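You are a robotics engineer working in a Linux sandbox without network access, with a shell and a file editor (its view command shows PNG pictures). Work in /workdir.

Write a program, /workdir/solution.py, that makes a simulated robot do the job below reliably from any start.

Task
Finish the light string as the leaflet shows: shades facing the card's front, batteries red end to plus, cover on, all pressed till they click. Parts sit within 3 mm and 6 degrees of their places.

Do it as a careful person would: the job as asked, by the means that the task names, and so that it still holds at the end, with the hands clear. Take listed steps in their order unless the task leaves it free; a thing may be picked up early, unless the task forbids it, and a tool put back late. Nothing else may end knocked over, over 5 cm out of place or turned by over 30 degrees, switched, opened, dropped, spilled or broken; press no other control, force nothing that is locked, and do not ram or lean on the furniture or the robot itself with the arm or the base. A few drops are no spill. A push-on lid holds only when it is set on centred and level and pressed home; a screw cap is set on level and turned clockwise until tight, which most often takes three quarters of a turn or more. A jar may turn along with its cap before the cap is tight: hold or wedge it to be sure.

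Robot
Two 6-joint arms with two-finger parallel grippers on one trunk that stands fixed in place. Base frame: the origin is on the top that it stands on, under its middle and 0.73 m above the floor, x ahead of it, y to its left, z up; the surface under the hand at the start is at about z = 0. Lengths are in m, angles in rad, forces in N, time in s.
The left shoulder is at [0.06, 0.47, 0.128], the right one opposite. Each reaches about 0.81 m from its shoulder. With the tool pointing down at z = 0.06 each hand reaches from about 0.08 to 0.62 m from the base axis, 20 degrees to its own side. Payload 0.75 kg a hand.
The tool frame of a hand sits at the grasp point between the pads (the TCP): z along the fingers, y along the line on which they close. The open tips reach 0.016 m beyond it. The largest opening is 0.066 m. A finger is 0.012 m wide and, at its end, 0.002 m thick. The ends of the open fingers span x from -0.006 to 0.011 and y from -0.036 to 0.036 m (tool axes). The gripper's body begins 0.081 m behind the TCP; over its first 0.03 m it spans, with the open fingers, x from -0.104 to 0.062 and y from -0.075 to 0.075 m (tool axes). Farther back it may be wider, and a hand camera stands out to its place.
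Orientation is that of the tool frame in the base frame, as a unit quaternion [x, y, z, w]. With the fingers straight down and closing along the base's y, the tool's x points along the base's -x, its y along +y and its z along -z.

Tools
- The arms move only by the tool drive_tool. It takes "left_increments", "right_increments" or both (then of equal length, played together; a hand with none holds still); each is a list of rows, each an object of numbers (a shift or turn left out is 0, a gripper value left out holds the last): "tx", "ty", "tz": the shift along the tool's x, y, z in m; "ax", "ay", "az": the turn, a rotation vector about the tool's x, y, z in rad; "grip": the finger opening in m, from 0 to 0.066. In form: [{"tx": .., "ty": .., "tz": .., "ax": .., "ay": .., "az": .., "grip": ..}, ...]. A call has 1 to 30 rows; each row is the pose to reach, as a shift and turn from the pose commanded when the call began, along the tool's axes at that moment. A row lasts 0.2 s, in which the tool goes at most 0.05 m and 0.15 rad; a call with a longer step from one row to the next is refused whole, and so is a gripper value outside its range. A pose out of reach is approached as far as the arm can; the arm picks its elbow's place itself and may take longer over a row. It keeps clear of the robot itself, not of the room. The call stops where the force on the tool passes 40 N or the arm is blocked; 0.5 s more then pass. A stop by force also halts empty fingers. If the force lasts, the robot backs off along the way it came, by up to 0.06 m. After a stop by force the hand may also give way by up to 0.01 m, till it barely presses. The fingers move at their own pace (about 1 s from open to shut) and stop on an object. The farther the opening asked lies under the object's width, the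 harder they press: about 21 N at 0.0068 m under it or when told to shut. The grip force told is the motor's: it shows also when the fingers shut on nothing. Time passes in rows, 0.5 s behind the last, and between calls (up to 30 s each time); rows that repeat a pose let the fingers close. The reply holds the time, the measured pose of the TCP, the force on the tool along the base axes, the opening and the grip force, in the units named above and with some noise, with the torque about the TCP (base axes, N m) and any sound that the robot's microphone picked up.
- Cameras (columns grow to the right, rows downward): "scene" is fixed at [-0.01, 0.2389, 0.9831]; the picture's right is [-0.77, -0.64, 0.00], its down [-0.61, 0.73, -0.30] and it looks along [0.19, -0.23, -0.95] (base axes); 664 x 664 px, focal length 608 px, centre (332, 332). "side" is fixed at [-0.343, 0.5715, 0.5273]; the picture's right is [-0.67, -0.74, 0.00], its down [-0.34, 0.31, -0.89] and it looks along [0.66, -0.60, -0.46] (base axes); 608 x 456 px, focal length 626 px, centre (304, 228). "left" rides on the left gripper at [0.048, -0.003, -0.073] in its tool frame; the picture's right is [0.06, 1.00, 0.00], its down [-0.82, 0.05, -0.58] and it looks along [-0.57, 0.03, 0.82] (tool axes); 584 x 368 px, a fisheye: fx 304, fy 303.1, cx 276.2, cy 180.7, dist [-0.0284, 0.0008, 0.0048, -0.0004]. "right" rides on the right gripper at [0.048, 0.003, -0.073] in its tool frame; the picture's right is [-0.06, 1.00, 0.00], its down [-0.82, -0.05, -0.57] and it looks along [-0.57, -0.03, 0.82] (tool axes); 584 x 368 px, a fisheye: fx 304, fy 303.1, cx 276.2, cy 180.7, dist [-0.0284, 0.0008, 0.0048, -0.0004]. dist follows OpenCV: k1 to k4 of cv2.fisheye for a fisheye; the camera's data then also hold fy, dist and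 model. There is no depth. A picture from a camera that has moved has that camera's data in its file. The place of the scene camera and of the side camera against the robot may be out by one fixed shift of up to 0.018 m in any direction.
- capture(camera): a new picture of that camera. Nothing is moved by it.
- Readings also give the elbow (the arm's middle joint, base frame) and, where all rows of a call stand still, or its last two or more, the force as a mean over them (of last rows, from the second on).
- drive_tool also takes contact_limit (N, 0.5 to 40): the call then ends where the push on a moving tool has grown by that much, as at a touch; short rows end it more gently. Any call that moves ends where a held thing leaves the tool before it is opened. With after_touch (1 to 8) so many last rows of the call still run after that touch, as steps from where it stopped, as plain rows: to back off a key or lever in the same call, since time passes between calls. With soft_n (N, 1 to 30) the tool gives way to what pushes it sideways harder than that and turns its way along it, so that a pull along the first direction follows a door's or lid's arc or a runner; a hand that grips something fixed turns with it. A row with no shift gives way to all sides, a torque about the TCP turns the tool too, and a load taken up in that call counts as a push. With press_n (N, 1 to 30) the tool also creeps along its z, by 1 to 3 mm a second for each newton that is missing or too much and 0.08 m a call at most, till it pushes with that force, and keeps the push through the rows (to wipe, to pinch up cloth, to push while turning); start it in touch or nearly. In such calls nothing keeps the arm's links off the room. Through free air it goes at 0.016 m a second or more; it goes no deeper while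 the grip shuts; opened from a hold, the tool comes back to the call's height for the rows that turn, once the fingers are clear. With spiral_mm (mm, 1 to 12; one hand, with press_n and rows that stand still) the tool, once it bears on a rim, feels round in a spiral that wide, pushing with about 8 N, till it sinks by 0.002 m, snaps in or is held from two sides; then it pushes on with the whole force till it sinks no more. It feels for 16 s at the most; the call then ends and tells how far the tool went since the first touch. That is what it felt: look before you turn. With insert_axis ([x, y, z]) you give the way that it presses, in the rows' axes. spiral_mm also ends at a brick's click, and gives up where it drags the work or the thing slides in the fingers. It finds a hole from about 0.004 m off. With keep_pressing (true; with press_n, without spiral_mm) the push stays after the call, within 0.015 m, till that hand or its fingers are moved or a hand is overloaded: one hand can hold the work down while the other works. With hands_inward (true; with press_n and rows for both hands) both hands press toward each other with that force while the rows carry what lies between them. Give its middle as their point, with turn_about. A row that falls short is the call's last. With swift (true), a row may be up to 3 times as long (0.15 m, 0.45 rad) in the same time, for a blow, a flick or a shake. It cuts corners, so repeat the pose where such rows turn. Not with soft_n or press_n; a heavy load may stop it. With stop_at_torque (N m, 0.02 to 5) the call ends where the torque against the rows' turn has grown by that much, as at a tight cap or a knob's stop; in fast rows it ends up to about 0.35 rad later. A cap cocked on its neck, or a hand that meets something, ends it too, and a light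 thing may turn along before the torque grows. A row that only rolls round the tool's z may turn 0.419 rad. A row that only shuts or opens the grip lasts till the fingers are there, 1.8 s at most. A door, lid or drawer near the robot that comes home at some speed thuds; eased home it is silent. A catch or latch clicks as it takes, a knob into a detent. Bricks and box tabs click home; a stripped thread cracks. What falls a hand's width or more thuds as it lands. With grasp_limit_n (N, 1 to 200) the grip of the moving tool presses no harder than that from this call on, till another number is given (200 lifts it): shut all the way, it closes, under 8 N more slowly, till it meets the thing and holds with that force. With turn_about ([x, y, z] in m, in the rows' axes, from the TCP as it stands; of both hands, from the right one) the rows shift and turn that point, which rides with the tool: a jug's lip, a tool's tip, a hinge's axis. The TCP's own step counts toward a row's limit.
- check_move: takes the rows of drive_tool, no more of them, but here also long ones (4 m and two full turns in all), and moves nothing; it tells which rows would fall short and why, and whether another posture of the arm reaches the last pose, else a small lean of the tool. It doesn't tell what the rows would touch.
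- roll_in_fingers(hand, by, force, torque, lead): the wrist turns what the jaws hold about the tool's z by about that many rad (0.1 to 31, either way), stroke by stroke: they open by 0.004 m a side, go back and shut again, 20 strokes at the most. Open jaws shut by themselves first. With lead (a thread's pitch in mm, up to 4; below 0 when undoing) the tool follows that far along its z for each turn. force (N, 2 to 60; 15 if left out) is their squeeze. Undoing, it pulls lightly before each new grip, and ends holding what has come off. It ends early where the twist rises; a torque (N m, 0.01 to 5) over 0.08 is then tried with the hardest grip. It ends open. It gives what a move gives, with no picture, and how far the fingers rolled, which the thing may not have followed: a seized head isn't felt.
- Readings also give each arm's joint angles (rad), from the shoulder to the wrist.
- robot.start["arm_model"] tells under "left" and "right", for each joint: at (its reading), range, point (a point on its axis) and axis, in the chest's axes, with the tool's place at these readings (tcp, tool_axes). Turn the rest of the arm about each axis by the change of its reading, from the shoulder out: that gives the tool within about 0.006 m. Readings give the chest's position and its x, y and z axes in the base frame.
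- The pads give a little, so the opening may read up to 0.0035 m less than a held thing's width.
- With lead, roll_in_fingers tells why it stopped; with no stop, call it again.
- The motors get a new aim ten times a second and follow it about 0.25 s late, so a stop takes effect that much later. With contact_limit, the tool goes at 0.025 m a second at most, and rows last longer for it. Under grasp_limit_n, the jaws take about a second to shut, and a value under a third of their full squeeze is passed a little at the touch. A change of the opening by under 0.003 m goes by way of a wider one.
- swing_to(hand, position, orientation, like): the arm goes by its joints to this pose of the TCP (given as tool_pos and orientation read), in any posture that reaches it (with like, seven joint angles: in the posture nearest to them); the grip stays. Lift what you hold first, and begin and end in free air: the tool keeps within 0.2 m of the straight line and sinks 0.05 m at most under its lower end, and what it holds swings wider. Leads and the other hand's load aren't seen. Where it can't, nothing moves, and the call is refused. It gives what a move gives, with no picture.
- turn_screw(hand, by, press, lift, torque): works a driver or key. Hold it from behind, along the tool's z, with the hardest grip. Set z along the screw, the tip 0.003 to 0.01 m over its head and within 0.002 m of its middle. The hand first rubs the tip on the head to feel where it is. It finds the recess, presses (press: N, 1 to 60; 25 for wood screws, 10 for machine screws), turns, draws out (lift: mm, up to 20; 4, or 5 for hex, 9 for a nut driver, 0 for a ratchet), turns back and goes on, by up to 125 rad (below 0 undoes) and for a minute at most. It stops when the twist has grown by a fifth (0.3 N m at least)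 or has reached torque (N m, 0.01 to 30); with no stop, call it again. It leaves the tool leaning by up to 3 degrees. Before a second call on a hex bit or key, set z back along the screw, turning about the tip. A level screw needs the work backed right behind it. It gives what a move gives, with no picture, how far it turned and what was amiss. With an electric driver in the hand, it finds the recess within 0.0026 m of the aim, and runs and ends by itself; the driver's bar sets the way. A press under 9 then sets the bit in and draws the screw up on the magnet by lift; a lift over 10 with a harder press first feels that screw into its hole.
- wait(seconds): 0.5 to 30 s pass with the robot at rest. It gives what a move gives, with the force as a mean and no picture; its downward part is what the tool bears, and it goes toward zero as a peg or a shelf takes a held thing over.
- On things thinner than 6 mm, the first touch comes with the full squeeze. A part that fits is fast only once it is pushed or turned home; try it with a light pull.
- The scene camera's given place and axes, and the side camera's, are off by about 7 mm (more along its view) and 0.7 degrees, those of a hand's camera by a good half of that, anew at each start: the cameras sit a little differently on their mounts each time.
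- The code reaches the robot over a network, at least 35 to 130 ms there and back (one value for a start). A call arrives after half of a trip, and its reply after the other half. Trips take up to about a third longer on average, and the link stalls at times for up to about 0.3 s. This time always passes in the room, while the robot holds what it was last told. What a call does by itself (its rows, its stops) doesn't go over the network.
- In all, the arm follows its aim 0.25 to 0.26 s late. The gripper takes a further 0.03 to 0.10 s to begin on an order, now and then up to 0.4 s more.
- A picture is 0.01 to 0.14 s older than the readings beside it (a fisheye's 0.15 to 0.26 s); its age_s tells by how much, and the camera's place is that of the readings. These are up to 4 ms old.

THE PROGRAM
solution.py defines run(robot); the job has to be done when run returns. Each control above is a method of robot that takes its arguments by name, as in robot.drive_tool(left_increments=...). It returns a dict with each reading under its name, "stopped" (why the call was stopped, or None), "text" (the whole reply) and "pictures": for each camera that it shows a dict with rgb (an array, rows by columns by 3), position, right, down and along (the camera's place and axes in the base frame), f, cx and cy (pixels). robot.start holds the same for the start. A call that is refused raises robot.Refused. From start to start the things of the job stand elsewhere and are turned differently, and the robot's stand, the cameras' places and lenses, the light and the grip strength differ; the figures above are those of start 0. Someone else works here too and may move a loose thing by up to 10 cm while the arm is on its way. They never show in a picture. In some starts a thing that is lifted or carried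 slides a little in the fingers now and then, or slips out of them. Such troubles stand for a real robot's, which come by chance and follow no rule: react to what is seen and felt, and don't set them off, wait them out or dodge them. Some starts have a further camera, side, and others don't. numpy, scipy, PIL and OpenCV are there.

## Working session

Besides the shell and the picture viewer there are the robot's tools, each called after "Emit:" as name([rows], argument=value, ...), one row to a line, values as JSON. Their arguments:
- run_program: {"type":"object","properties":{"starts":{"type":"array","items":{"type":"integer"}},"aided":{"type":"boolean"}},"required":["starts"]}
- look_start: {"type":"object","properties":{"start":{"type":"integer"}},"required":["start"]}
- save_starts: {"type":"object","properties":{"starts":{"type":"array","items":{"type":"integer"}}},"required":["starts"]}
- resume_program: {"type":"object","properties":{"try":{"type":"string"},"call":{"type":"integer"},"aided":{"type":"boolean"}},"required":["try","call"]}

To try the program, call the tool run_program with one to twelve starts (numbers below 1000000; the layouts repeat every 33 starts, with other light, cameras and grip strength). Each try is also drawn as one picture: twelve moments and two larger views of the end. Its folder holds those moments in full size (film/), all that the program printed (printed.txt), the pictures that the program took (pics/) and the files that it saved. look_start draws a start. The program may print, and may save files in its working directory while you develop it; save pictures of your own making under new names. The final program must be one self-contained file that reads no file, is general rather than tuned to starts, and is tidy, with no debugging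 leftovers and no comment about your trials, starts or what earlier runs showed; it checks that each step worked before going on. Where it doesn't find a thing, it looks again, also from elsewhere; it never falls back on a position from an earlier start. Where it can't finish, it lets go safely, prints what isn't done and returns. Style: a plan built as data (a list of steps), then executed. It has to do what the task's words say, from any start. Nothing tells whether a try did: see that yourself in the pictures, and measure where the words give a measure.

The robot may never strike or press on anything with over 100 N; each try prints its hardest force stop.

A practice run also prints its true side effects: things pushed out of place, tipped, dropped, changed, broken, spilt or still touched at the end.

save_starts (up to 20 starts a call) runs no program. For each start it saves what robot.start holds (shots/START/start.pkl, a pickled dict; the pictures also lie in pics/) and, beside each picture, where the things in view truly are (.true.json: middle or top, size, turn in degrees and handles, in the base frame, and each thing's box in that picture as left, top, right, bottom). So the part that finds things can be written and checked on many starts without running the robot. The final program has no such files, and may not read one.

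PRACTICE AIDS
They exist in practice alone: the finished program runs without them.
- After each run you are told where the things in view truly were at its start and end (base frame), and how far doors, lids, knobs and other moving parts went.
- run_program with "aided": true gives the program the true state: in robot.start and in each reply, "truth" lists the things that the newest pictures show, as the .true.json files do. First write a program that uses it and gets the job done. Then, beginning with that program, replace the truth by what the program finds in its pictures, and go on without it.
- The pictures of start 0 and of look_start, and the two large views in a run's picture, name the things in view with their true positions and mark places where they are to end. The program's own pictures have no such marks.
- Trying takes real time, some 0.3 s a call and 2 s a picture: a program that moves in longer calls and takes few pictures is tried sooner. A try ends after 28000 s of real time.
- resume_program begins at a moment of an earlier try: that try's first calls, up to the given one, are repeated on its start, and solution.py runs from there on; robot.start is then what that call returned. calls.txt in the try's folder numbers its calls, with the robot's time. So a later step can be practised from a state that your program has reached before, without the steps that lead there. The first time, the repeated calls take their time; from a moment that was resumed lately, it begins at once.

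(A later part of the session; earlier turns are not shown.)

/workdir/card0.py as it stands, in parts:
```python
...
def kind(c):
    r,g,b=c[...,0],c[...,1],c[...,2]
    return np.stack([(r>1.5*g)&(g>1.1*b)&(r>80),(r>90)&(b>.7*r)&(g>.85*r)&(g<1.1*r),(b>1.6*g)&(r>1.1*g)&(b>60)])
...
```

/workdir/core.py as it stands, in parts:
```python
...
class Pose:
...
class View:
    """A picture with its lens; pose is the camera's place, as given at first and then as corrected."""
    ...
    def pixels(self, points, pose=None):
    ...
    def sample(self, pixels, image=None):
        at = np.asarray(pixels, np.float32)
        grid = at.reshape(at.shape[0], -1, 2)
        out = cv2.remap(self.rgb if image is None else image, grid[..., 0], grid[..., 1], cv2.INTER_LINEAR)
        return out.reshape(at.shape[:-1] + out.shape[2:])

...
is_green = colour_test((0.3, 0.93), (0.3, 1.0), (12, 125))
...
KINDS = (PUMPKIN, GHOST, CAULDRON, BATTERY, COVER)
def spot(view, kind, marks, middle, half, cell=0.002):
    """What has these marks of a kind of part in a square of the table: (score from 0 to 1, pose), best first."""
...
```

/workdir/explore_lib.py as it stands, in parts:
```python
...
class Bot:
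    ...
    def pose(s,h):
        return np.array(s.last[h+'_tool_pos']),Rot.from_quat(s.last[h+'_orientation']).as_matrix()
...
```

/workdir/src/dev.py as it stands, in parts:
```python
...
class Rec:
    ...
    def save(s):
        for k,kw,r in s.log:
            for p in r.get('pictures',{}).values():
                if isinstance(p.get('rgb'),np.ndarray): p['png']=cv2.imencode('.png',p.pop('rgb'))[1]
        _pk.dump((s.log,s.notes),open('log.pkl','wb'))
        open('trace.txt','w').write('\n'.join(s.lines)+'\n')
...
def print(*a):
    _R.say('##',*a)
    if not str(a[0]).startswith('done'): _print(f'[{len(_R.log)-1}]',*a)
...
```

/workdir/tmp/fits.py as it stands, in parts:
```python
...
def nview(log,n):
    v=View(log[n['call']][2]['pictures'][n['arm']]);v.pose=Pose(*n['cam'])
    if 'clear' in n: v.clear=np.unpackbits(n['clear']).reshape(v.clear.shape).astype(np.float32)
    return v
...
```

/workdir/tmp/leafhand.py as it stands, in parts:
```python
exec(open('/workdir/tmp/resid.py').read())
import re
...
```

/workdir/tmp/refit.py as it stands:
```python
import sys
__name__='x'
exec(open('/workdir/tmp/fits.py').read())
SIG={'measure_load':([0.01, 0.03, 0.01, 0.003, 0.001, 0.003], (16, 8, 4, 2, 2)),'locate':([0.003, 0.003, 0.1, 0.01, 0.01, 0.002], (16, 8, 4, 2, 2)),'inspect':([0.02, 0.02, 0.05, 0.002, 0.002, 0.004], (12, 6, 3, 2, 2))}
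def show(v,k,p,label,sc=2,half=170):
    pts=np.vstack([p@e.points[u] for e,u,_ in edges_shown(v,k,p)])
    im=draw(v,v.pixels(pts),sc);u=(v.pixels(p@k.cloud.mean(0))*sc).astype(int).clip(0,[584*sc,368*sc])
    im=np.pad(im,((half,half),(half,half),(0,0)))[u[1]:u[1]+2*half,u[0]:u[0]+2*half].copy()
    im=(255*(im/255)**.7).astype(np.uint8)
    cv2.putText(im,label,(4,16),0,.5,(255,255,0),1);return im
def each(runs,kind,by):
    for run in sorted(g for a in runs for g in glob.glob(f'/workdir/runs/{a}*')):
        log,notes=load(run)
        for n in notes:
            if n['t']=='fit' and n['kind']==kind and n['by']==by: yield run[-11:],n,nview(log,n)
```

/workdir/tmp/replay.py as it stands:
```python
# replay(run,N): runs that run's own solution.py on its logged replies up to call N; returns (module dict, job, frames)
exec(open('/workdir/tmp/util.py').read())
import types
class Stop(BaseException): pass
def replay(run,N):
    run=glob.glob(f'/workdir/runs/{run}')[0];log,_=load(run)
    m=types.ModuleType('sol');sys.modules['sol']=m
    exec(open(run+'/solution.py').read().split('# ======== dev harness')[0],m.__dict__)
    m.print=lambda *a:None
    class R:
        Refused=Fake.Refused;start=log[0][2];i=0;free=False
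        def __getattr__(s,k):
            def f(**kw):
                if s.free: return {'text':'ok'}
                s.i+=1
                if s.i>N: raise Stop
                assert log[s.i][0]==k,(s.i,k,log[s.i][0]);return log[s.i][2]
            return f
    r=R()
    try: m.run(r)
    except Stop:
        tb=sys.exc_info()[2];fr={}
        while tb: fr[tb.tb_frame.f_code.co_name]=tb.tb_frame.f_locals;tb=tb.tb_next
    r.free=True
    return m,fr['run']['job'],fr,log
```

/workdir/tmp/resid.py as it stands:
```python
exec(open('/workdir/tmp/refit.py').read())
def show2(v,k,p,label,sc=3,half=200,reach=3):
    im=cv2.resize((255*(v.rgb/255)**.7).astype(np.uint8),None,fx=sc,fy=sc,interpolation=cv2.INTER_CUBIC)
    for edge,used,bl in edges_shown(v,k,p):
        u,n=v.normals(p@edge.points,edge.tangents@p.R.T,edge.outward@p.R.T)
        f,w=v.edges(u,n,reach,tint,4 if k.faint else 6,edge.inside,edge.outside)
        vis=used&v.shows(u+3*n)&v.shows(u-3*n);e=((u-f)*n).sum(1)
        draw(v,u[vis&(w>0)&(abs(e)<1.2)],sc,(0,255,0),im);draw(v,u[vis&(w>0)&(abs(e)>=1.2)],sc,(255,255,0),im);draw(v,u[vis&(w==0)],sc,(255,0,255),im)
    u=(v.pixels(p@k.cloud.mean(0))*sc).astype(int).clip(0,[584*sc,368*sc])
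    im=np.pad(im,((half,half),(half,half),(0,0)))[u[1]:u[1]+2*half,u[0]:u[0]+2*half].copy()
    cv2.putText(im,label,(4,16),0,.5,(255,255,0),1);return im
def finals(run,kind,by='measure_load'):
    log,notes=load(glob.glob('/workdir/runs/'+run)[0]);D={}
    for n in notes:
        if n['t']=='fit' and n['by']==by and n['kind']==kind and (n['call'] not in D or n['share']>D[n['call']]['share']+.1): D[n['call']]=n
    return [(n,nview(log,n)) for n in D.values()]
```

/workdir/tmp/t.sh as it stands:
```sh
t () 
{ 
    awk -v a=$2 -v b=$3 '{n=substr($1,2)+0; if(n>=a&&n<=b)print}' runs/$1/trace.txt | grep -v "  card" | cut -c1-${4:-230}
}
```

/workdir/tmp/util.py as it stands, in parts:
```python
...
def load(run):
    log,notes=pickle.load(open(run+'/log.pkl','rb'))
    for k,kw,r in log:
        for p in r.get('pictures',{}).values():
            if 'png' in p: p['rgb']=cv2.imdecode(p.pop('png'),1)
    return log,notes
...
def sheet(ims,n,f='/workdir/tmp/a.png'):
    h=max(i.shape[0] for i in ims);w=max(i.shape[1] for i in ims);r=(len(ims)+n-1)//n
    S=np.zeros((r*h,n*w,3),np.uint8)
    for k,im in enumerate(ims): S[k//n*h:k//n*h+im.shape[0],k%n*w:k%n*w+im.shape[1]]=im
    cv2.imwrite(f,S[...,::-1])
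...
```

Emit:
run_program(starts=[505,30,39,66,22222,32,14,16], aided=true)

```text
start 505: the program ran to its end; ended at 1138 s after 842 calls; force stops 0; side effects: none; picture: runs/023_start505/film.png
truly, at the start (base frame, m): pumpkin shade middle [0.105, 0.201, 0.02], turned -35.0 degrees; ghost shade middle [0.217, -0.259, 0.022], turned -27.0 degrees; cauldron shade middle [0.177, 0.223, 0.017], turned -117.0 degrees; pumpkin shade middle [0.234, -0.399, 0.02], turned -102.0 degrees; ghost shade middle [0.325, 0.233, 0.022], turned -48.0 degrees; cauldron shade middle [0.414, 0.19, 0.017], turned -61.0 degrees; battery middle [0.287, -0.287, 0.011], turned -90.0 degrees; battery middle [0.327, -0.287, 0.011], turned -90.0 degrees; battery cover middle [0.133, -0.266, 0.011], turned -60.0 degrees; light string card middle [0.275, -0.01, 0.024], turned -90.0 degrees; leaflet middle [0.478, -0.091, 0.133], turned -99.0 degrees; ball of twine middle [0.233, 0.445, 0.036], turned -99.0 degrees
truly, at the end (base frame, m): pumpkin shade middle [0.253, 0.15, 0.036], turned -90.0 degrees; ghost shade middle [0.217, -0.259, 0.022], turned -27.0 degrees; cauldron shade middle [0.253, 0.058, 0.033], turned -121.0 degrees; pumpkin shade middle [0.234, -0.399, 0.02], turned -102.0 degrees; ghost shade middle [0.297, 0.104, 0.038], turned -90.0 degrees; cauldron shade middle [0.414, 0.19, 0.017], turned -61.0 degrees; battery middle [0.29, -0.148, 0.022], turned -90.0 degrees; battery middle [0.26, -0.148, 0.022], turned -90.0 degrees; battery cover middle [0.274, -0.148, 0.035], turned -90.0 degrees; ball of twine middle [0.233, 0.445, 0.036], turned -99.0 degrees; leaflet middle [0.478, -0.091, 0.133], turned -99.0 degrees
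[37] fit a pumpkin on bulb 1: FORCED drop at [154. 189.  97.]
[152] fit a ghost on bulb 2: FORCED drop at [317. 239. 101.]
[203] fit a ghost on bulb 2: the left hand was stopped: stopped in row 25 (left hand): the held thing left the tool; the commanded pose is now the measured one
[329] fit a cauldron on bulb 3: FORCED drop at [168. 229.  57.]
[428] fit the rear battery: FORCED drop at [ 278. -147.   54.]
[617] fit the cover: FORCED drop at [ 263. -149.   63.]
[692] fit the cover: no loose cover is to be seen
[765] fit the cover: no loose cover is to be seen
[838] fit the cover: no loose cover is to be seen
[842] NOT DONE: fit the cover
calls 843 pics 131 cpu 113

start 30: the program ran to its end; ended at 732 s after 538 calls; force stops 0; side effects: none; picture: runs/023_start30/film.png
truly, at the start (base frame, m): pumpkin shade middle [0.173, 0.252, 0.02], turned -10.0 degrees; ghost shade middle [0.135, -0.188, 0.022], turned -85.0 degrees; cauldron shade middle [0.161, 0.321, 0.017], turned -74.0 degrees; pumpkin shade middle [0.428, -0.294, 0.02], turned -113.0 degrees; ghost shade middle [0.378, 0.233, 0.022], turned -44.0 degrees; cauldron shade middle [0.274, 0.263, 0.017], turned -92.0 degrees; battery middle [0.287, -0.294, 0.011], turned -88.0 degrees; battery middle [0.327, -0.287, 0.011], turned -90.0 degrees; battery cover middle [0.103, -0.307, 0.011], turned -37.0 degrees; light string card middle [0.275, -0.01, 0.024], turned -90.0 degrees; leaflet middle [0.54, -0.025, 0.133], turned -89.0 degrees; ball of twine middle [0.213, 0.409, 0.036], turned -73.0 degrees
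truly, at the end (base frame, m): pumpkin shade middle [0.254, 0.151, 0.036], turned -90.0 degrees; ghost shade middle [0.135, -0.188, 0.022], turned -85.0 degrees; cauldron shade middle [0.254, 0.059, 0.033], turned -76.0 degrees; pumpkin shade middle [0.428, -0.294, 0.02], turned -113.0 degrees; ghost shade middle [0.298, 0.105, 0.038], turned -90.0 degrees; cauldron shade middle [0.274, 0.263, 0.017], turned -92.0 degrees; battery middle [0.291, -0.147, 0.021], turned -90.0 degrees; battery middle [0.261, -0.147, 0.021], turned -90.0 degrees; battery cover middle [0.276, -0.147, 0.034], turned 90.0 degrees; ball of twine middle [0.213, 0.409, 0.036], turned -73.0 degrees
[46] fit a pumpkin on bulb 1: FORCED drop at [275. 151.  88.]
[99] fit a ghost on bulb 2: FORCED drop at [398. 237.  99.]
[242] fit a cauldron on bulb 3: FORCED drop at [274.  58.  70.]
[312] fit the rear battery: FORCED drop at [ 309. -152.   52.]
[463] fit the cover: FORCED drop at [  90. -144.  101.]
calls 539 pics 68 cpu 75

start 39: the program ran to its end; ended at 380 s after 254 calls; force stops 0; side effects: none; picture: runs/023_start39/film.png
truly, at the start (base frame, m): pumpkin shade middle [0.083, 0.264, 0.02], turned -118.0 degrees; ghost shade middle [0.144, -0.247, 0.022], turned -105.0 degrees; cauldron shade middle [0.15, 0.317, 0.017], turned -91.0 degrees; pumpkin shade middle [0.389, -0.387, 0.02], turned -117.0 degrees; ghost shade middle [0.229, 0.338, 0.022], turned -44.0 degrees; cauldron shade middle [0.285, 0.255, 0.017], turned -92.0 degrees; battery middle [0.237, -0.287, 0.011], turned -90.0 degrees; battery middle [0.277, -0.289, 0.011], turned -90.0 degrees; battery cover middle [0.045, -0.289, 0.011], turned -51.0 degrees; light string card middle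 [0.225, -0.01, 0.024], turned -90.0 degrees; leaflet middle [0.464, 0.069, 0.133], turned -87.0 degrees; ball of twine middle [0.225, 0.421, 0.036], turned -91.0 degrees
truly, at the end (base frame, m): pumpkin shade middle [0.203, 0.149, 0.036], turned -90.0 degrees; ghost shade middle [0.144, -0.247, 0.022], turned -105.0 degrees; cauldron shade middle [0.173, 0.173, 0.031], turned -137.0 degrees; pumpkin shade middle [0.389, -0.387, 0.02], turned -117.0 degrees; ghost shade middle [0.247, 0.103, 0.038], turned -90.0 degrees; cauldron shade middle [0.285, 0.255, 0.017], turned -92.0 degrees; battery middle [0.237, -0.287, 0.011], turned -90.0 degrees; battery middle [0.277, -0.289, 0.011], turned -90.0 degrees; battery cover middle [0.045, -0.289, 0.011], turned -51.0 degrees; ball of twine middle [0.225, 0.421, 0.036], turned -91.0 degrees; light string card middle [0.225, -0.011, 0.024], turned -90.0 degrees; leaflet middle [0.464, 0.069, 0.133], turned -87.0 degrees
[37] fit a pumpkin on bulb 1: FORCED drop at [172. 178.  99.]
[156] fit a ghost on bulb 2: FORCED drop at [225. 333.  61.]
[241] fit a cauldron on bulb 3: FORCED drop at [194. 147.  96.]
Traceback (most recent call last):
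  File "solution.py", line 1768, in run
    try: _run(_R)
         ~~~~^^^^
  File "solution.py", line 1681, in run
    if attempt(job, *steps[0]):
       ~~~~~~~^^^^^^^^^^^^^^^^
  File "solution.py", line 1669, in attempt
    action(job, *arguments)
    ~~~~~~^^^^^^^^^^^^^^^^^
  File "solution.py", line 1597, in fit
    arm = self.fetch(kind, seat)
  File "solution.py", line 1513, in fetch
    if self.pick(part, *grip):
       ~~~~~~~~~^^^^^^^^^^^^^
  File "solution.py", line 1721, in w
    r=f(*a,**k)
  File "solution.py", line 1396, in pick
    self.travel(arm, above, OPEN, then=backed(pose @ grasp, 0.045))
    ~~~~~~~~~~~^^^^^^^^^^^^^^^^^^^^^^^^^^^^^^^^^^^^^^^^^^^^^^^^^^^^
  File "solution.py", line 1131, in travel
    self.move(arm, pose, grip, then)
    ~~~~~~~~~^^^^^^^^^^^^^^^^^^^^^^^
  File "solution.py", line 1137, in move
    arm.follow(path + (arm.path(path[-1], arm.joints_for(then), 0.02)[1:] if then else []), grip)
                       ~~~~~~~~~~~~~~~~~~~~~~~~~~~~~~~~~~~~~~~~~~~~~~^^^^
TypeError: 'NoneType' object is not subscriptable

calls 255 pics 32 cpu 71

start 66: the program ran to its end; ended at 701 s after 545 calls; force stops 0; side effects: none; picture: runs/023_start66/film.png
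truly, at the start (base frame, m): pumpkin shade middle [0.231, 0.269, 0.02], turned 175.0 degrees; ghost shade middle [0.17, -0.234, 0.022], turned -85.0 degrees; cauldron shade middle [0.157, 0.301, 0.017], turned -120.0 degrees; pumpkin shade middle [0.412, -0.254, 0.02], turned -137.0 degrees; ghost shade middle [0.374, 0.323, 0.022], turned 52.0 degrees; cauldron shade middle [0.311, 0.223, 0.017], turned -76.0 degrees; battery middle [0.287, -0.287, 0.011], turned -90.0 degrees; battery middle [0.327, -0.287, 0.011], turned -90.0 degrees; battery cover middle [0.151, -0.359, 0.011], turned -103.0 degrees; light string card middle [0.275, -0.01, 0.024], turned -90.0 degrees; leaflet middle [0.528, 0.078, 0.133], turned -86.0 degrees; ball of twine middle [0.274, 0.428, 0.036], turned -111.0 degrees
truly, at the end (base frame, m): pumpkin shade middle [0.253, 0.15, 0.036], turned -89.0 degrees; ghost shade middle [0.178, -0.233, 0.022], turned -84.0 degrees; cauldron shade middle [0.253, 0.058, 0.033], turned -125.0 degrees; pumpkin shade middle [0.412, -0.254, 0.02], turned -137.0 degrees; ghost shade middle [0.297, 0.104, 0.038], turned -90.0 degrees; cauldron shade middle [0.311, 0.223, 0.017], turned -76.0 degrees; battery middle [0.29, -0.148, 0.021], turned -92.0 degrees; battery middle [0.26, -0.148, 0.021], turned -90.0 degrees; battery cover middle [0.275, -0.148, 0.034], turned 90.0 degrees; ball of twine middle [0.274, 0.428, 0.036], turned -111.0 degrees
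[41] fit a pumpkin on bulb 1: FORCED drop at [279. 174.  96.]
[127] fit a ghost on bulb 2: FORCED drop at [351. 188. 102.]
[206] fit a cauldron on bulb 3: FORCED drop at [165. 299.  62.]
[349] fit the rear battery: FORCED drop at [ 301. -154.   51.]
[484] fit the cover: FORCED drop at [ 117. -251.  100.]
calls 546 pics 61 cpu 68

start 22222: the program ran to its end; ended at 712 s after 580 calls; force stops 0; side effects: none; picture: runs/023_start22222/film.png
truly, at the start (base frame, m): pumpkin shade middle [0.126, 0.092, 0.02], turned -89.0 degrees; ghost shade middle [0.218, -0.327, 0.022], turned -140.0 degrees; cauldron shade middle [0.222, 0.233, 0.017], turned -63.0 degrees; pumpkin shade middle [0.289, -0.462, 0.02], turned -113.0 degrees; ghost shade middle [0.332, 0.227, 0.022], turned -36.0 degrees; cauldron shade middle [0.4, 0.184, 0.017], turned -102.0 degrees; battery middle [0.287, -0.337, 0.011], turned -90.0 degrees; battery middle [0.329, -0.342, 0.011], turned -89.0 degrees; battery cover middle [0.118, -0.345, 0.011], turned -176.0 degrees; light string card middle [0.275, -0.06, 0.024], turned -90.0 degrees; leaflet middle [0.531, -0.199, 0.133], turned -91.0 degrees; ball of twine middle [0.23, 0.4, 0.036], turned -84.0 degrees
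truly, at the end (base frame, m): pumpkin shade middle [0.253, 0.101, 0.036], turned -90.0 degrees; ghost shade middle [0.218, -0.327, 0.022], turned -140.0 degrees; cauldron shade middle [0.253, 0.009, 0.033], turned 129.0 degrees; pumpkin shade middle [0.289, -0.462, 0.02], turned -113.0 degrees; ghost shade middle [0.297, 0.055, 0.038], turned -90.0 degrees; cauldron shade middle [0.4, 0.184, 0.017], turned -102.0 degrees; battery middle [0.29, -0.197, 0.021], turned -90.0 degrees; battery middle [0.259, -0.197, 0.021], turned -90.0 degrees; battery cover middle [0.275, -0.197, 0.034], turned 90.0 degrees; ball of twine middle [0.23, 0.4, 0.036], turned -84.0 degrees; leaflet middle [0.531, -0.199, 0.133], turned -91.0 degrees; light string card middle [0.275, -0.059, 0.024], turned -90.0 degrees
[35] fit a pumpkin on bulb 1: FORCED drop at [134.  96.  99.]
[132] fit a ghost on bulb 2: FORCED drop at [337. 211.  99.]
[221] fit a cauldron on bulb 3: FORCED drop at [263. 108.  96.]
[321] fit the rear battery: FORCED drop at [ 294. -200.   55.]
[519] fit the cover: FORCED drop at [ 126. -180.  100.]
calls 581 pics 61 cpu 50

start 32: the program ran to its end; ended at 919 s after 668 calls; force stops 0; side effects: none; picture: runs/023_start32/film.png
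truly, at the start (base frame, m): pumpkin shade middle [0.149, 0.258, 0.02], turned 37.0 degrees; ghost shade middle [0.153, -0.147, 0.022], turned -89.0 degrees; cauldron shade middle [0.205, 0.328, 0.017], turned -91.0 degrees; pumpkin shade middle [0.342, -0.355, 0.02], turned -109.0 degrees; ghost shade middle [0.307, 0.3, 0.022], turned -26.0 degrees; cauldron shade middle [0.407, 0.262, 0.017], turned -88.0 degrees; battery middle [0.287, -0.287, 0.011], turned -90.0 degrees; battery middle [0.327, -0.287, 0.011], turned -90.0 degrees; battery cover middle [0.117, -0.349, 0.011], turned 146.0 degrees; light string card middle [0.275, -0.01, 0.024], turned -90.0 degrees; ball of twine middle [0.257, 0.421, 0.036], turned -111.0 degrees; leaflet middle [0.601, 0.04, 0.133], turned -97.0 degrees
truly, at the end (base frame, m): pumpkin shade middle [0.253, 0.15, 0.036], turned -89.0 degrees; ghost shade middle [0.153, -0.147, 0.022], turned -89.0 degrees; cauldron shade middle [0.405, 0.068, 0.017], turned -125.0 degrees; pumpkin shade middle [0.342, -0.355, 0.02], turned -109.0 degrees; ghost shade middle [0.297, 0.104, 0.038], turned -90.0 degrees; cauldron shade middle [0.253, 0.058, 0.033], turned -88.0 degrees; battery middle [0.29, -0.148, 0.021], turned -92.0 degrees; battery middle [0.26, -0.148, 0.021], turned -90.0 degrees; battery cover middle [0.275, -0.148, 0.034], turned 90.0 degrees; ball of twine middle [0.257, 0.421, 0.036], turned -111.0 degrees
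[44] fit a pumpkin on bulb 1: FORCED drop at [182. 226.  98.]
[253] fit a ghost on bulb 2: FORCED drop at [302. 251. 100.]
[348] fit a cauldron on bulb 3: FORCED drop at [258.  67.  95.]
[450] fit the rear battery: FORCED drop at [ 276. -145.   52.]
[598] fit the cover: FORCED drop at [ 106. -323.   99.]
calls 669 pics 74 cpu 85

start 14: the program ran to its end; ended at 333 s after 189 calls; force stops 0; side effects: none; picture: runs/023_start14/film.png
truly, at the start (base frame, m): pumpkin shade middle [0.104, 0.152, 0.02], turned -50.0 degrees; ghost shade middle [0.192, -0.246, 0.022], turned -148.0 degrees; cauldron shade middle [0.204, 0.349, 0.017], turned -104.0 degrees; pumpkin shade middle [0.371, -0.403, 0.02], turned 23.0 degrees; ghost shade middle [0.365, 0.25, 0.022], turned 172.0 degrees; cauldron shade middle [0.23, 0.256, 0.017], turned -106.0 degrees; battery middle [0.287, -0.287, 0.011], turned -90.0 degrees; battery middle [0.327, -0.287, 0.011], turned -90.0 degrees; battery cover middle [0.233, -0.408, 0.011], turned -59.0 degrees; light string card middle [0.275, -0.01, 0.024], turned -90.0 degrees; leaflet middle [0.539, -0.102, 0.133], turned -84.0 degrees; ball of twine middle [0.207, 0.444, 0.036], turned -95.0 degrees
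truly, at the end (base frame, m): pumpkin shade middle [0.253, 0.15, 0.036], turned -90.0 degrees; ghost shade middle [0.192, -0.246, 0.022], turned -148.0 degrees; cauldron shade middle [0.204, 0.349, 0.017], turned -104.0 degrees; pumpkin shade middle [0.371, -0.403, 0.02], turned 23.0 degrees; ghost shade middle [0.297, 0.131, 0.028], turned -64.0 degrees; cauldron shade middle [0.23, 0.256, 0.017], turned -106.0 degrees; battery middle [0.287, -0.287, 0.011], turned -90.0 degrees; battery middle [0.327, -0.287, 0.011], turned -90.0 degrees; battery cover middle [0.233, -0.408, 0.011], turned -59.0 degrees; ball of twine middle [0.207, 0.444, 0.036], turned -95.0 degrees; leaflet middle [0.539, -0.102, 0.133], turned -84.0 degrees
[38] fit a pumpkin on bulb 1: FORCED drop at [269. 157.  98.]
[151] fit a ghost on bulb 2: FORCED drop at [351. 151. 101.]
[165] fit a ghost on bulb 2: the ghost cannot be gripped where it is
[176] fit a ghost on bulb 2: the ghost cannot be gripped where it is
[187] fit a ghost on bulb 2: the ghost cannot be gripped where it is
[189] NOT DONE: fit a ghost on bulb 2
[189] NOT DONE: fit a cauldron on bulb 3
[189] NOT DONE: fit the rear battery
[189] NOT DONE: fit the front battery
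[189] NOT DONE: fit the cover
calls 190 pics 45 cpu 88

start 16: the program ran to its end; ended at 306 s after 178 calls; force stops 0; side effects: none; picture: runs/023_start16/film.png
truly, at the start (base frame, m): pumpkin shade middle [0.115, 0.281, 0.02], turned -105.0 degrees; ghost shade middle [0.174, -0.202, 0.022], turned -79.0 degrees; cauldron shade middle [0.223, 0.364, 0.017], turned -98.0 degrees; pumpkin shade middle [0.419, -0.332, 0.02], turned -111.0 degrees; ghost shade middle [0.306, 0.354, 0.022], turned -98.0 degrees; cauldron shade middle [0.213, 0.288, 0.017], turned 76.0 degrees; battery middle [0.287, -0.237, 0.011], turned -90.0 degrees; battery middle [0.327, -0.237, 0.011], turned -90.0 degrees; battery cover middle [0.17, -0.353, 0.011], turned -51.0 degrees; light string card middle [0.275, 0.04, 0.024], turned -90.0 degrees; ball of twine middle [0.257, 0.488, 0.036], turned -81.0 degrees; leaflet middle [0.603, 0.024, 0.133], turned -86.0 degrees
truly, at the end (base frame, m): pumpkin shade middle [0.086, 0.173, 0.017], turned -62.0 degrees; ghost shade middle [0.174, -0.202, 0.022], turned -79.0 degrees; cauldron shade middle [0.223, 0.364, 0.017], turned -98.0 degrees; pumpkin shade middle [0.419, -0.332, 0.02], turned -111.0 degrees; ghost shade middle [0.306, 0.354, 0.022], turned -98.0 degrees; cauldron shade middle [0.213, 0.288, 0.017], turned 76.0 degrees; battery middle [0.287, -0.237, 0.011], turned -90.0 degrees; battery middle [0.327, -0.237, 0.011], turned -90.0 degrees; battery cover middle [0.17, -0.353, 0.011], turned -51.0 degrees; ball of twine middle [0.257, 0.488, 0.036], turned -81.0 degrees
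[39] fit a pumpkin on bulb 1: FORCED drop at [235. 232.  96.]
[148] fit a pumpkin on bulb 1: the left hand has no clear way to [0.1 0.2 0.1]
[157] fit a pumpkin on bulb 1: the left hand has no clear way to [0.1 0.2 0.1]
[174] fit a pumpkin on bulb 1: the left hand has no clear way to [0.1 0.2 0.1]
[178] NOT DONE: fit a pumpkin on bulb 1
[178] NOT DONE: fit a ghost on bulb 2
[178] NOT DONE: fit a cauldron on bulb 3
[178] NOT DONE: fit the rear battery
[178] NOT DONE: fit the front battery
[178] NOT DONE: fit the cover
calls 179 pics 30 cpu 80
```

```bash
cd /workdir; . tmp/t.sh; t 023_start505 610 700 200 | grep -v "stock \[('pum', 0" | head -30; echo; t 023_start16 39 180 200
```

```text
[611]    load cover n 1 share 0.96 moved [-1.6  4.7 -3.   0.   0.  -0.2] at [ 3.2 -0.1 26.4]
[617] ## fit the cover: FORCED drop at [ 263. -149.   63.]
[617] RECOVER
[620]   grip 0.008 -> 0.008 tool [ 262.9 -148.8   62.1] Fz -0.8
[621] SEARCH cover
[624] stock [('cau', 1.0, [406.0, 193.0]), ('pum', 0.81, [220.0, -395.0]), ('gho', 0.8, [206.0, -257.0])]
[627] stock [('cau', 1.0, [406.0, 193.0]), ('pum', 0.81, [220.0, -395.0]), ('gho', 0.8, [206.0, -257.0])]
[630] stock [('cau', 1.0, [406.0, 193.0]), ('pum', 0.81, [220.0, -395.0]), ('gho', 0.8, [206.0, -257.0])]
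[633] stock [('cau', 1.0, [406.0, 193.0]), ('pum', 0.81, [220.0, -395.0]), ('gho', 0.8, [206.0, -257.0])]
[638] stock [('cau', 1.0, [406.0, 193.0]), ('pum', 0.81, [220.0, -395.0]), ('gho', 0.8, [206.0, -257.0])]
[641] stock [('cau', 1.0, [406.0, 193.0]), ('pum', 0.81, [220.0, -395.0]), ('gho', 0.8, [206.0, -257.0])]
[644] stock [('cau', 1.0, [406.0, 193.0]), ('pum', 0.81, [220.0, -395.0]), ('gho', 0.8, [206.0, -257.0])]
[649] stock [('cau', 1.0, [406.0, 193.0]), ('pum', 0.81, [220.0, -395.0]), ('gho', 0.8, [206.0, -257.0])]
[652] stock [('cau', 1.0, [406.0, 193.0]), ('pum', 0.81, [220.0, -395.0]), ('gho', 0.8, [206.0, -257.0])]
[655] stock [('cau', 1.0, [406.0, 193.0]), ('pum', 0.81, [220.0, -395.0]), ('gho', 0.8, [206.0, -257.0])]
[662] stock [('cau', 1.0, [406.0, 193.0]), ('pum', 0.81, [220.0, -395.0]), ('gho', 0.8, [206.0, -257.0])]
[666] stock [('cau', 1.0, [406.0, 193.0]), ('pum', 0.81, [220.0, -395.0]), ('gho', 0.8, [206.0, -257.0])]
[669] stock [('cau', 1.0, [406.0, 193.0]), ('pum', 0.81, [220.0, -395.0]), ('gho', 0.8, [206.0, -257.0])]
[674] stock [('cau', 1.0, [406.0, 193.0]), ('pum', 0.81, [220.0, -395.0]), ('gho', 0.8, [206.0, -257.0])]
[678] stock [('cau', 1.0, [406.0, 193.0]), ('pum', 0.81, [220.0, -395.0]), ('gho', 0.8, [206.0, -257.0])]
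[681] stock [('cau', 1.0, [406.0, 193.0]), ('pum', 0.81, [220.0, -395.0]), ('gho', 0.8, [206.0, -257.0])]
[686] stock [('cau', 1.0, [406.0, 193.0]), ('pum', 0.81, [220.0, -395.0]), ('gho', 0.8, [206.0, -257.0])]
[689] stock [('cau', 1.0, [406.0, 193.0]), ('pum', 0.81, [220.0, -395.0]), ('gho', 0.8, [206.0, -257.0])]
[692] stock [('cau', 1.0, [406.0, 193.0]), ('pum', 0.81, [220.0, -395.0]), ('gho', 0.8, [206.0, -257.0])]
[692] ## fit the cover: no loose cover is to be seen
[692] RECOVER
[694] SEARCH cover
[697] stock [('cau', 1.0, [406.0, 193.0]), ('pum', 0.82, [220.0, -395.0]), ('gho', 0.81, [206.0, -257.0])]
[700] stock [('cau', 1.0, [406.0, 193.0]), ('pum', 0.82, [220.0, -395.0]), ('gho', 0.81, [206.0, -257.0])]

[39] ## fit a pumpkin on bulb 1: FORCED drop at [235. 232.  96.]
[39] RECOVER
[41] SEARCH pumpkin
[44] stock [('pum', 1.0, [180.0, -32.0]), ('cov', 1.0, [174.0, -348.0]), ('cau', 0.99, [232.0, 370.0]), ('pum', 0.97, [424.0, -330.0]), ('cau', 0.96, [220.0, 294.0]), ('bat', 0.93, [332.0, -234.0]), (
[44] STUDY right pumpkin [179.8 -31.6   0. ] yaw 0.0
[48]    locate True pumpkin share 0.77 moved [-4.6 14.9  7.7 19.8] at [194.6 -23.9  19.8] yaw 32.4 TILT 97
[52]    locate True pumpkin share 0.72 moved [171.7  -6.3  -2.7  -1.4] at [188.3 -26.6  18.3] yaw 45.8 TILT 103
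[53] PICK pumpkin [188.3 -26.6  18.3] yaw 45.8 TILT 103 right [188.3 -26.6  18.3] yaw 45.8 TILT 103 [ 30. -48.   0.]
[58]    locate True pumpkin share 0.53 moved [-59.6 -17.  -19.7   2.3] at [171.2 -46.3  20.6] yaw 61.0 TILT 94
[59] STUDY right pumpkin [171.2 -46.3  20.6] yaw 61.0 TILT 94
[62]    locate True pumpkin share 0.75 moved [44.6 19.  28.5  0.4] at [190.2 -17.8  21. ] yaw 61.2 TILT 106
[65] PICK pumpkin [190.2 -17.8  21. ] yaw 61.2 TILT 106 left [190.2 -17.8  21. ] yaw 61.2 TILT 106 [210. 144.   0.]
[69]    locate True pumpkin share 0.66 moved [-68.4  -0.9  -1.9   2.8] at [189.3 -19.7  23.9] yaw 54.7 TILT 100
[81]   lower False left 0.4 miss [ 0.3 -0.7 -0.4] z [36.6 33.5 32.4 30.7 30.2 29.  25.7] Fz [0.7 0.9 1.7 1.5 1.9 2.  1.9]
[83]   grip 0 -> 0.0389 tool [178.4 -30.8  28. ] Fz 0.0
[84] SET_DOWN left left
[88]    load pumpkin n 11 share 0.71 moved [-44.2 687.3 -15.1  -9.   -0.6  -2.6] at [  4.1  -0.6 -10.3]
[93]   lower False left 2.2 miss [ 0.1  0.  -2.2] z [31.  29.  26.  25.7] Fz [ 2.   2.2  1.4 10.7]
[95]   grip 0.052899999999999996 -> 0.0527 tool [102.3 181.3  28.2] Fz -1.2
[96]   let go [110.8 187.   32.1] yaw 54.4 TILT 135
[96] STUDY left pumpkin [110.8 187.   32.1] yaw 54.4 TILT 135
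[99]    locate True pumpkin share 0.78 moved [ 77.5 -37.1  -9.6 -11.5] at [ 73.7 177.4  20.5] yaw 24.8 TILT 104
[102]    locate True pumpkin share 0.66 moved [18.6  5.6  0.1 -1.4] at [ 79.3 177.6  19.1] yaw 24.8 TILT 103
[103] PICK pumpkin [ 79.3 177.6  19.1] yaw 24.8 TILT 103 left [ 79.3 177.6  19.1] yaw 24.8 TILT 103 [225. -54.   0.]
[107]    locate True pumpkin share 0.61 moved [28.3 29.6  7.7  0.4] at [108.9 185.3  19.5] yaw 10.4 TILT 90
[108] STUDY left pumpkin [108.9 185.3  19.5] yaw 10.4 TILT 90
[111]    locate True pumpkin share 0.71 moved [-159.2   -0.4   -1.6   -0.6] at [108.6 183.7  18.9] yaw 0.4 TILT 89
[112] PICK pumpkin [108.6 183.7  18.9] yaw 0.4 TILT 89 left [108.6 183.7  18.9] yaw 0.4 TILT 89 [ 45. -36.   0.]
[116]    locate False pumpkin share 0.49 moved [0. 0. 0. 0.] at [108.6 183.7  18.9] yaw 0.4 TILT 89
[117] STUDY left pumpkin [108.6 183.7  18.9] yaw 0.4 TILT 89
[120]    locate True pumpkin share 0.73 moved [405.3   0.6   5.2  -0.7] at [109.2 188.9  18.2] yaw 27.5 TILT 93
[121] PICK pumpkin [109.2 188.9  18.2] yaw 27.5 TILT 93 left [109.2 188.9  18.2] yaw 27.5 TILT 93 [ 45. -36.   0.]
[124]    locate False pumpkin share 0.44 moved [0. 0. 0. 0.] at [109.2 188.9  18.2] yaw 27.5 TILT 93
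[125] STUDY left pumpkin [109.2 188.9  18.2] yaw 27.5 TILT 93
[128]    locate True pumpkin share 0.79 moved [335.3  -3.4   5.4  -0.9] at [105.8 194.3  17.3] yaw 46.2 TILT 93
[129] PICK pumpkin [105.8 194.3  17.3] yaw 46.2 TILT 93 left [105.8 194.3  17.3] yaw 46.2 TILT 93 [ 45. -48.   0.]
[132]    locate True pumpkin share 0.51 moved [-74.2 -27.9 -11.6   1.3] at [ 77.9 182.7  18.7] yaw 10.9 TILT 97
[133] STUDY left pumpkin [ 77.9 182.7  18.7] yaw 10.9 TILT 97
[136]    locate True pumpkin share 0.76 moved [51.  26.6 13.   1.8] at [104.5 195.7  20.5] yaw 60.6 TILT 103
[137] PICK pumpkin [104.5 195.7  20.5] yaw 60.6 TILT 103 left [104.5 195.7  20.5] yaw 60.6 TILT 103 [ 30. -60.   0.]
[140]    locate False pumpkin share 0.40 moved [0. 0. 0. 0.] at [104.5 195.7  20.5] yaw 60.6 TILT 103
[141] STUDY left pumpkin [104.5 195.7  20.5] yaw 60.6 TILT 103
[144]    locate True pumpkin share 0.75 moved [12.5 -0.6 -0.6 -0.4] at [103.9 195.1  20.1] yaw 58.5 TILT 99
[145] PICK pumpkin [103.9 195.1  20.1] yaw 58.5 TILT 99 left [103.9 195.1  20.1] yaw 58.5 TILT 99 [ 30. -54.   0.]
[148] ## fit a pumpkin on bulb 1: the left hand has no clear way to [0.1 0.2 0.1]
[148] RECOVER
[150] STUDY left pumpkin [103.9 195.1  20.1] yaw 58.5 TILT 99
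[153]    locate True pumpkin share 0.78 moved [-14.6   0.7   0.4  -1.3] at [104.6 195.5  18.8] yaw 55.5 TILT 96
[154] PICK pumpkin [104.6 195.5  18.8] yaw 55.5 TILT 96 left [104.6 195.5  18.8] yaw 55.5 TILT 96 [ 30. -48.   0.]
[157] ## fit a pumpkin on bulb 1: the left hand has no clear way to [0.1 0.2 0.1]
[157] RECOVER
[159] STUDY left pumpkin [104.6 195.5  18.8] yaw 55.5 TILT 96
[162]    locate True pumpkin share 0.75 moved [-11.8   0.   -0.4   0.3] at [104.6 195.1  19.1] yaw 55.3 TILT 97
[163] PICK pumpkin [104.6 195.1  19.1] yaw 55.3 TILT 97 left [104.6 195.1  19.1] yaw 55.3 TILT 97 [ 30. -54.   0.]
[166]    locate False pumpkin share 0.46 moved [0. 0. 0. 0.] at [104.6 195.1  19.1] yaw 55.3 TILT 97
[167] STUDY left pumpkin [104.6 195.1  19.1] yaw 55.3 TILT 97
[170]    locate True pumpkin share 0.76 moved [-3.8  0.  -0.3  0. ] at [104.6 194.9  19.1] yaw 54.8 TILT 97
[171] PICK pumpkin [104.6 194.9  19.1] yaw 54.8 TILT 97 left [104.6 194.9  19.1] yaw 54.8 TILT 97 [ 30. -48.   0.]
[174] ## fit a pumpkin on bulb 1: the left hand has no clear way to [0.1 0.2 0.1]
[174] RECOVER
[178] ## NOT DONE: fit a pumpkin on bulb 1
[178] ## NOT DONE: fit a ghost on bulb 2
[178] ## NOT DONE: fit a cauldron on bulb 3
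[178] ## NOT DONE: fit the rear battery
[178] ## NOT DONE: fit the front battery
[178] ## NOT DONE: fit the cover
```

```bash
cd /workdir; . tmp/t.sh; t 023_start14 151 190 170 | grep -v stock | head -24; echo; t 023_start39 241 260 200; echo;  t 023_start32 348 385 420
```

```text
[151] ## fit a ghost on bulb 2: FORCED drop at [351. 151. 101.]
[151] RECOVER
[153] SEARCH ghost
[156] STUDY left ghost [324.4 150.5   0. ] yaw 0.0
[159]    locate True ghost share 0.88 moved [ 4.9 10.9 -3.2 27.6] at [335.3 147.3  27.6] yaw 24.1 TILT 99
[162]    locate True ghost share 0.97 moved [-5.8 -4.  -1.1  1.5] at [331.4 146.2  29.1] yaw 22.7 TILT 96
[162] GIVE_UP ghost [331.4 146.2  29.1] yaw 22.7 TILT 96
[162] SEARCH ghost
[165] ## fit a ghost on bulb 2: the ghost cannot be gripped where it is
[165] RECOVER
[167] STUDY left ghost [324.4 150.5   0. ] yaw 0.0
[170]    locate True ghost share 0.87 moved [19.9 11.2 -3.1 27.8] at [335.6 147.4  27.8] yaw 24.7 TILT 100
[173]    locate True ghost share 0.93 moved [-10.4  -4.1  -1.2   1.5] at [331.5 146.2  29.2] yaw 22.6 TILT 96
[173] GIVE_UP ghost [331.5 146.2  29.2] yaw 22.6 TILT 96
[173] SEARCH ghost
[176] ## fit a ghost on bulb 2: the ghost cannot be gripped where it is
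[176] RECOVER
[178] STUDY left ghost [324.4 150.5   0. ] yaw 0.0
[181]    locate True ghost share 0.85 moved [ 0.6 11.5 -2.8 27.1] at [335.9 147.7  27.1] yaw 25.0 TILT 99
[184]    locate True ghost share 0.93 moved [-16.8  -4.5  -1.5   2. ] at [331.4 146.2  29.1] yaw 22.8 TILT 96
[184] GIVE_UP ghost [331.4 146.2  29.1] yaw 22.8 TILT 96
[184] SEARCH ghost
[187] ## fit a ghost on bulb 2: the ghost cannot be gripped where it is
[187] RECOVER

[241] ## fit a cauldron on bulb 3: FORCED drop at [194. 147.  96.]
[241] RECOVER
[243] SEARCH cauldron
[246] stock [('cov', 1.0, [41.0, -299.0]), ('pum', 0.96, [385.0, -397.0]), ('cau', 0.95, [277.0, 247.0]), ('bat', 0.93, [233.0, -299.0]), ('bat', 0.93, [271.0, -301.0]), ('cau', 0.83, [167.0, 163.0]),
[246] STUDY left cauldron [166.6 163.4   0. ] yaw 0.0
[249]    locate True cauldron share 0.69 moved [-11.2  10.6 -11.1  28.8] at [177.2 152.3  28.8] yaw -43.1 TILT 85
[252]    locate True cauldron share 0.62 moved [-46.2  -2.4  -1.5  -0.9] at [174.8 150.8  27.8] yaw -43.9 TILT 83
[253] PICK cauldron [174.8 150.8  27.8] yaw -43.9 TILT 83 left [174.8 150.8  27.8] yaw -51.3 TILT 83 [  0. -30.   0.]

[348] ## fit a cauldron on bulb 3: FORCED drop at [258.  67.  95.]
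[348] RECOVER
[350] SEARCH cauldron
[353] stock [('cau', 0.99, [395.0, 76.0]), ('cau', 0.99, [395.0, 270.0]), ('cov', 0.98, [103.0, -340.0]), ('bat', 0.94, [275.0, -282.0]), ('bat', 0.94, [315.0, -282.0]), ('pum', 0.89, [329.0, -346.0]), ('gho', 0.75, [141.0, -138.0])]
[353] STUDY left cauldron [395.  270.3   0. ] yaw 0.0
[356]    locate True cauldron share 0.88 moved [ 0.   0.7  0.8 -0.7] at [395.7 271.1  -0.7] yaw 0.0
[359]    locate True cauldron share 0.86 moved [ 0.  -0.4  0.6 -0.3] at [395.4 271.8  -1.1] yaw 0.0
[360] PICK cauldron [395.4 271.8  -1.1] yaw 0.0 left [395.4 271.8  -1.1] yaw 0.0 [0. 0. 0.]
[363]    locate True cauldron share 0.92 moved [ 0.  -0.3 -0.2  0.6] at [395.1 271.6  -0.5] yaw 0.0
[372]   lower False left -0.2 miss [0.4 0.1 0.2] z [36.9 34.3 32.4 30.5 27.7 26.  23.7] Fz [1.7 1.5 2.  1.9 2.  2.5 2. ]
[374]   grip 0 -> 0.0368 tool [398.7 271.1  22.1] Fz -1.0
[375] SET_ON left [241.1  66.4  16. ] yaw -0.1 
[378]    load cauldron n 1 share 0.83 moved [-4.8 -6.1 -0.2  0.3  0.4 -0.6] at [ 3.5  0.4 22.4]
[385]    load cauldron n 1 share 0.77 moved [-1.5 11.3 -0.3  0.6  0.  -0.5] at [ 4.1  0.5 21.9]
```

```bash
cd /workdir; cat > tmp/loc2.py <<'E'
# loc2.py RUN:call,call ... : crops with the best fit of each picture
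import sys
ARGS=sys.argv[1:]
exec(open('/workdir/tmp/resid.py').read())
K={k.name:k for k in KINDS};ims=[]
for a in ARGS:
    RUN,calls=a.split(':');log,notes=load(glob.glob('/workdir/runs/'+RUN)[0])
    for c in map(int,calls.split(',')):
        N=[n for n in notes if n['t']=='fit' and n['call']==c]
        if N:
            n=max(N,key=lambda n:n['share']);v=nview(log,n)
            ims.append(show2(v,K[n['kind']],Pose(*n['pose']),f"{RUN[9:]} {c} {n['by'][:4]} {n['share']:.2f}",sc=2,half=150))
        else:
            im=list(log[c][2]['pictures'].values())[0]['rgb'];s=300/max(im.shape[:2]);im=cv2.resize(im,None,fx=s,fy=s,interpolation=cv2.INTER_AREA);cv2.putText(im,f'{RUN[9:]} {c}',(4,16),0,.5,(255,255,0),1);ims.append(im)
sheet(ims,5)
E
rm -f tmp/a.png; python3 tmp/loc2.py 023_start16:48,52,58,62,69,88,99,102,107,111,116,120,124,128,132 023_start14:159,162 023_start39:249,252 023_start505:627
```

```text
(no output)
```

View /workdir/tmp/a.png

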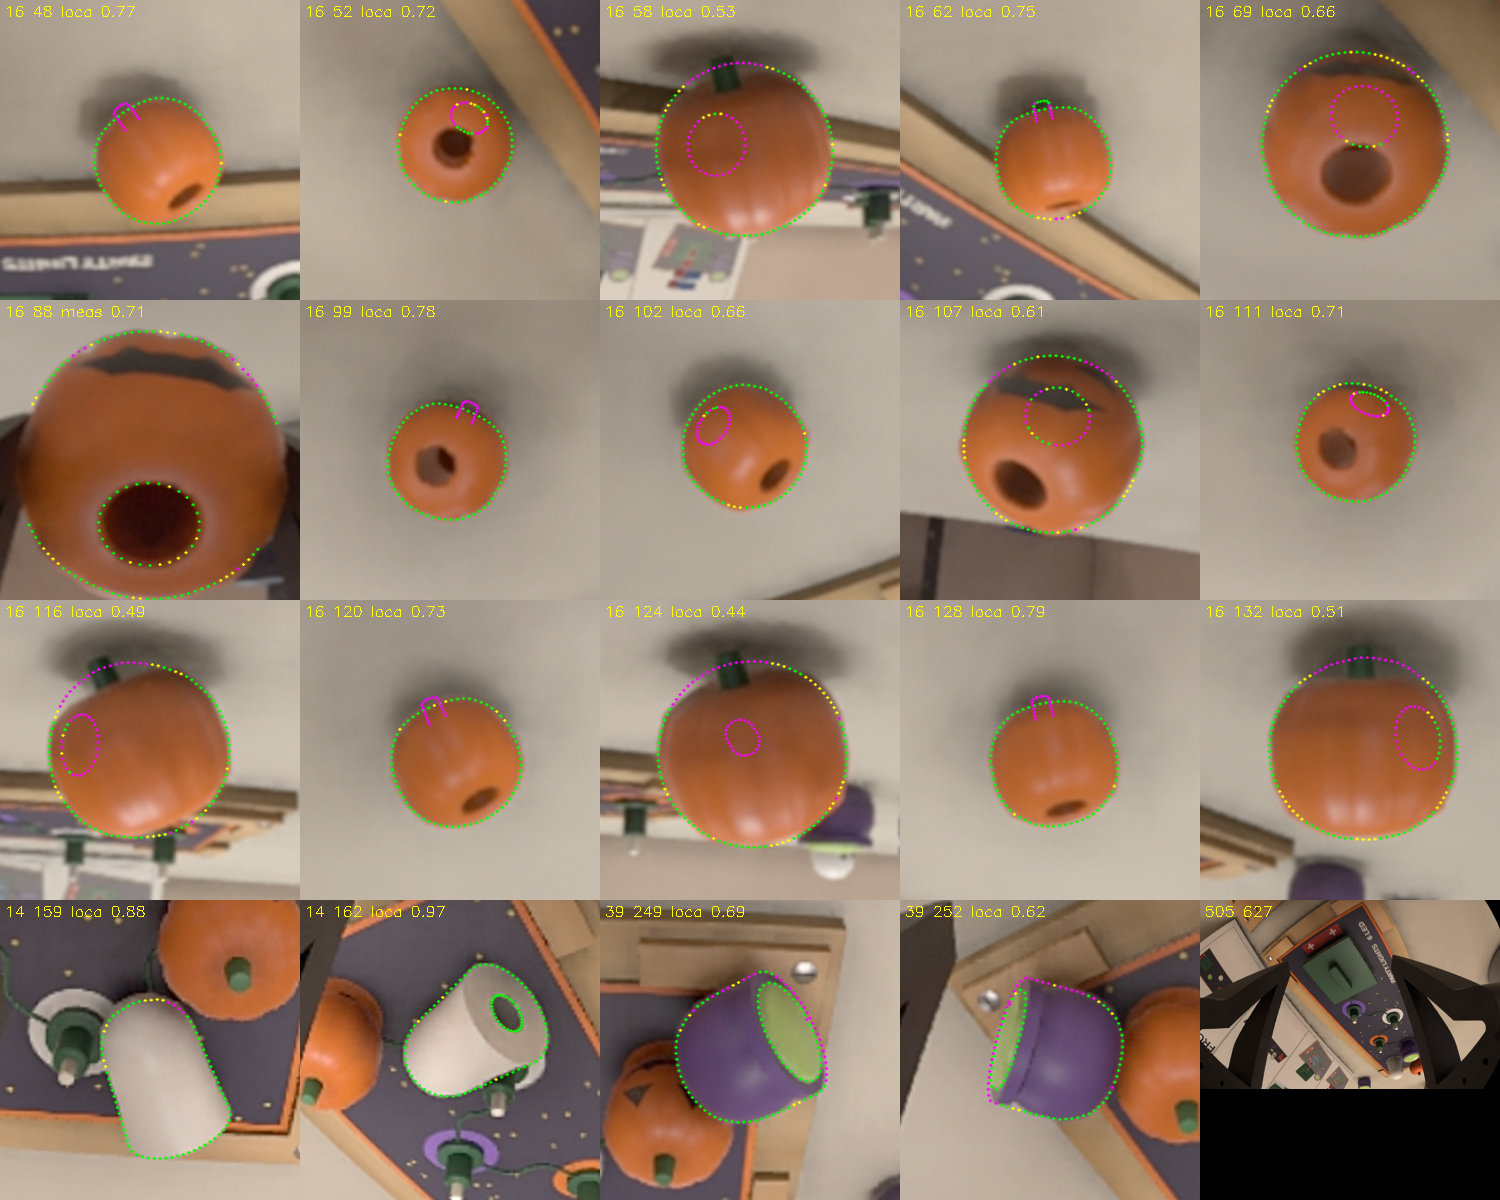

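```bash
cd /workdir; cat > tmp/d1.py <<'E'
exec(open('/workdir/tmp/replay.py').read())
import dataclasses
m,job,fr,log=replay('023_start505',628)
room=job.room
notes=load('/workdir/runs/023_start505')[1]
n=[n for n in notes if n['t']=='card' and n['call']==627][0]
v=m.View(log[627][2]['pictures'][n['arm']]);v.pose=m.Pose(*n['cam'])
for name,view in (('scene',job.overview),('hand',v)):
    for lv in (0.008,0.02,0.032):
        k=dataclasses.replace(m.COVER,level=lv)
        print(name,lv,[(round(s,2),(p.p[:2]*1000).round()) for s,p in m.spot(view,k,k.marks,room.card@m.BOX,.12)])
    u=view.pixels(room.card@(m.BOX+[[.02,.02,.02],[-.02,.02,.02],[.02,-.02,.02],[-.02,-.02,.02]]));c=view.sample(u);print(c,m.is_green(c))
print([(p.kind.name,p.pose.p) for p in room.fitted])
E
python3 tmp/d1.py
```

```text
Traceback (most recent call last):
  File "/workdir/tmp/d1.py", line 3, in <module>
    m,job,fr,log=replay('023_start505',628)
                 ~~~~~~^^^^^^^^^^^^^^^^^^^^
  File "<string>", line 20, in replay
  File "<string>", line 1681, in run
  File "<string>", line 1669, in attempt
  File "<string>", line 1598, in fit
  File "<string>", line 1527, in set_on
  File "<string>", line 1158, in sight
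  File "<string>", line 474, in look
  File "<string>", line 17, in f
AssertionError: (36, 'capture', 'drive_tool')
```

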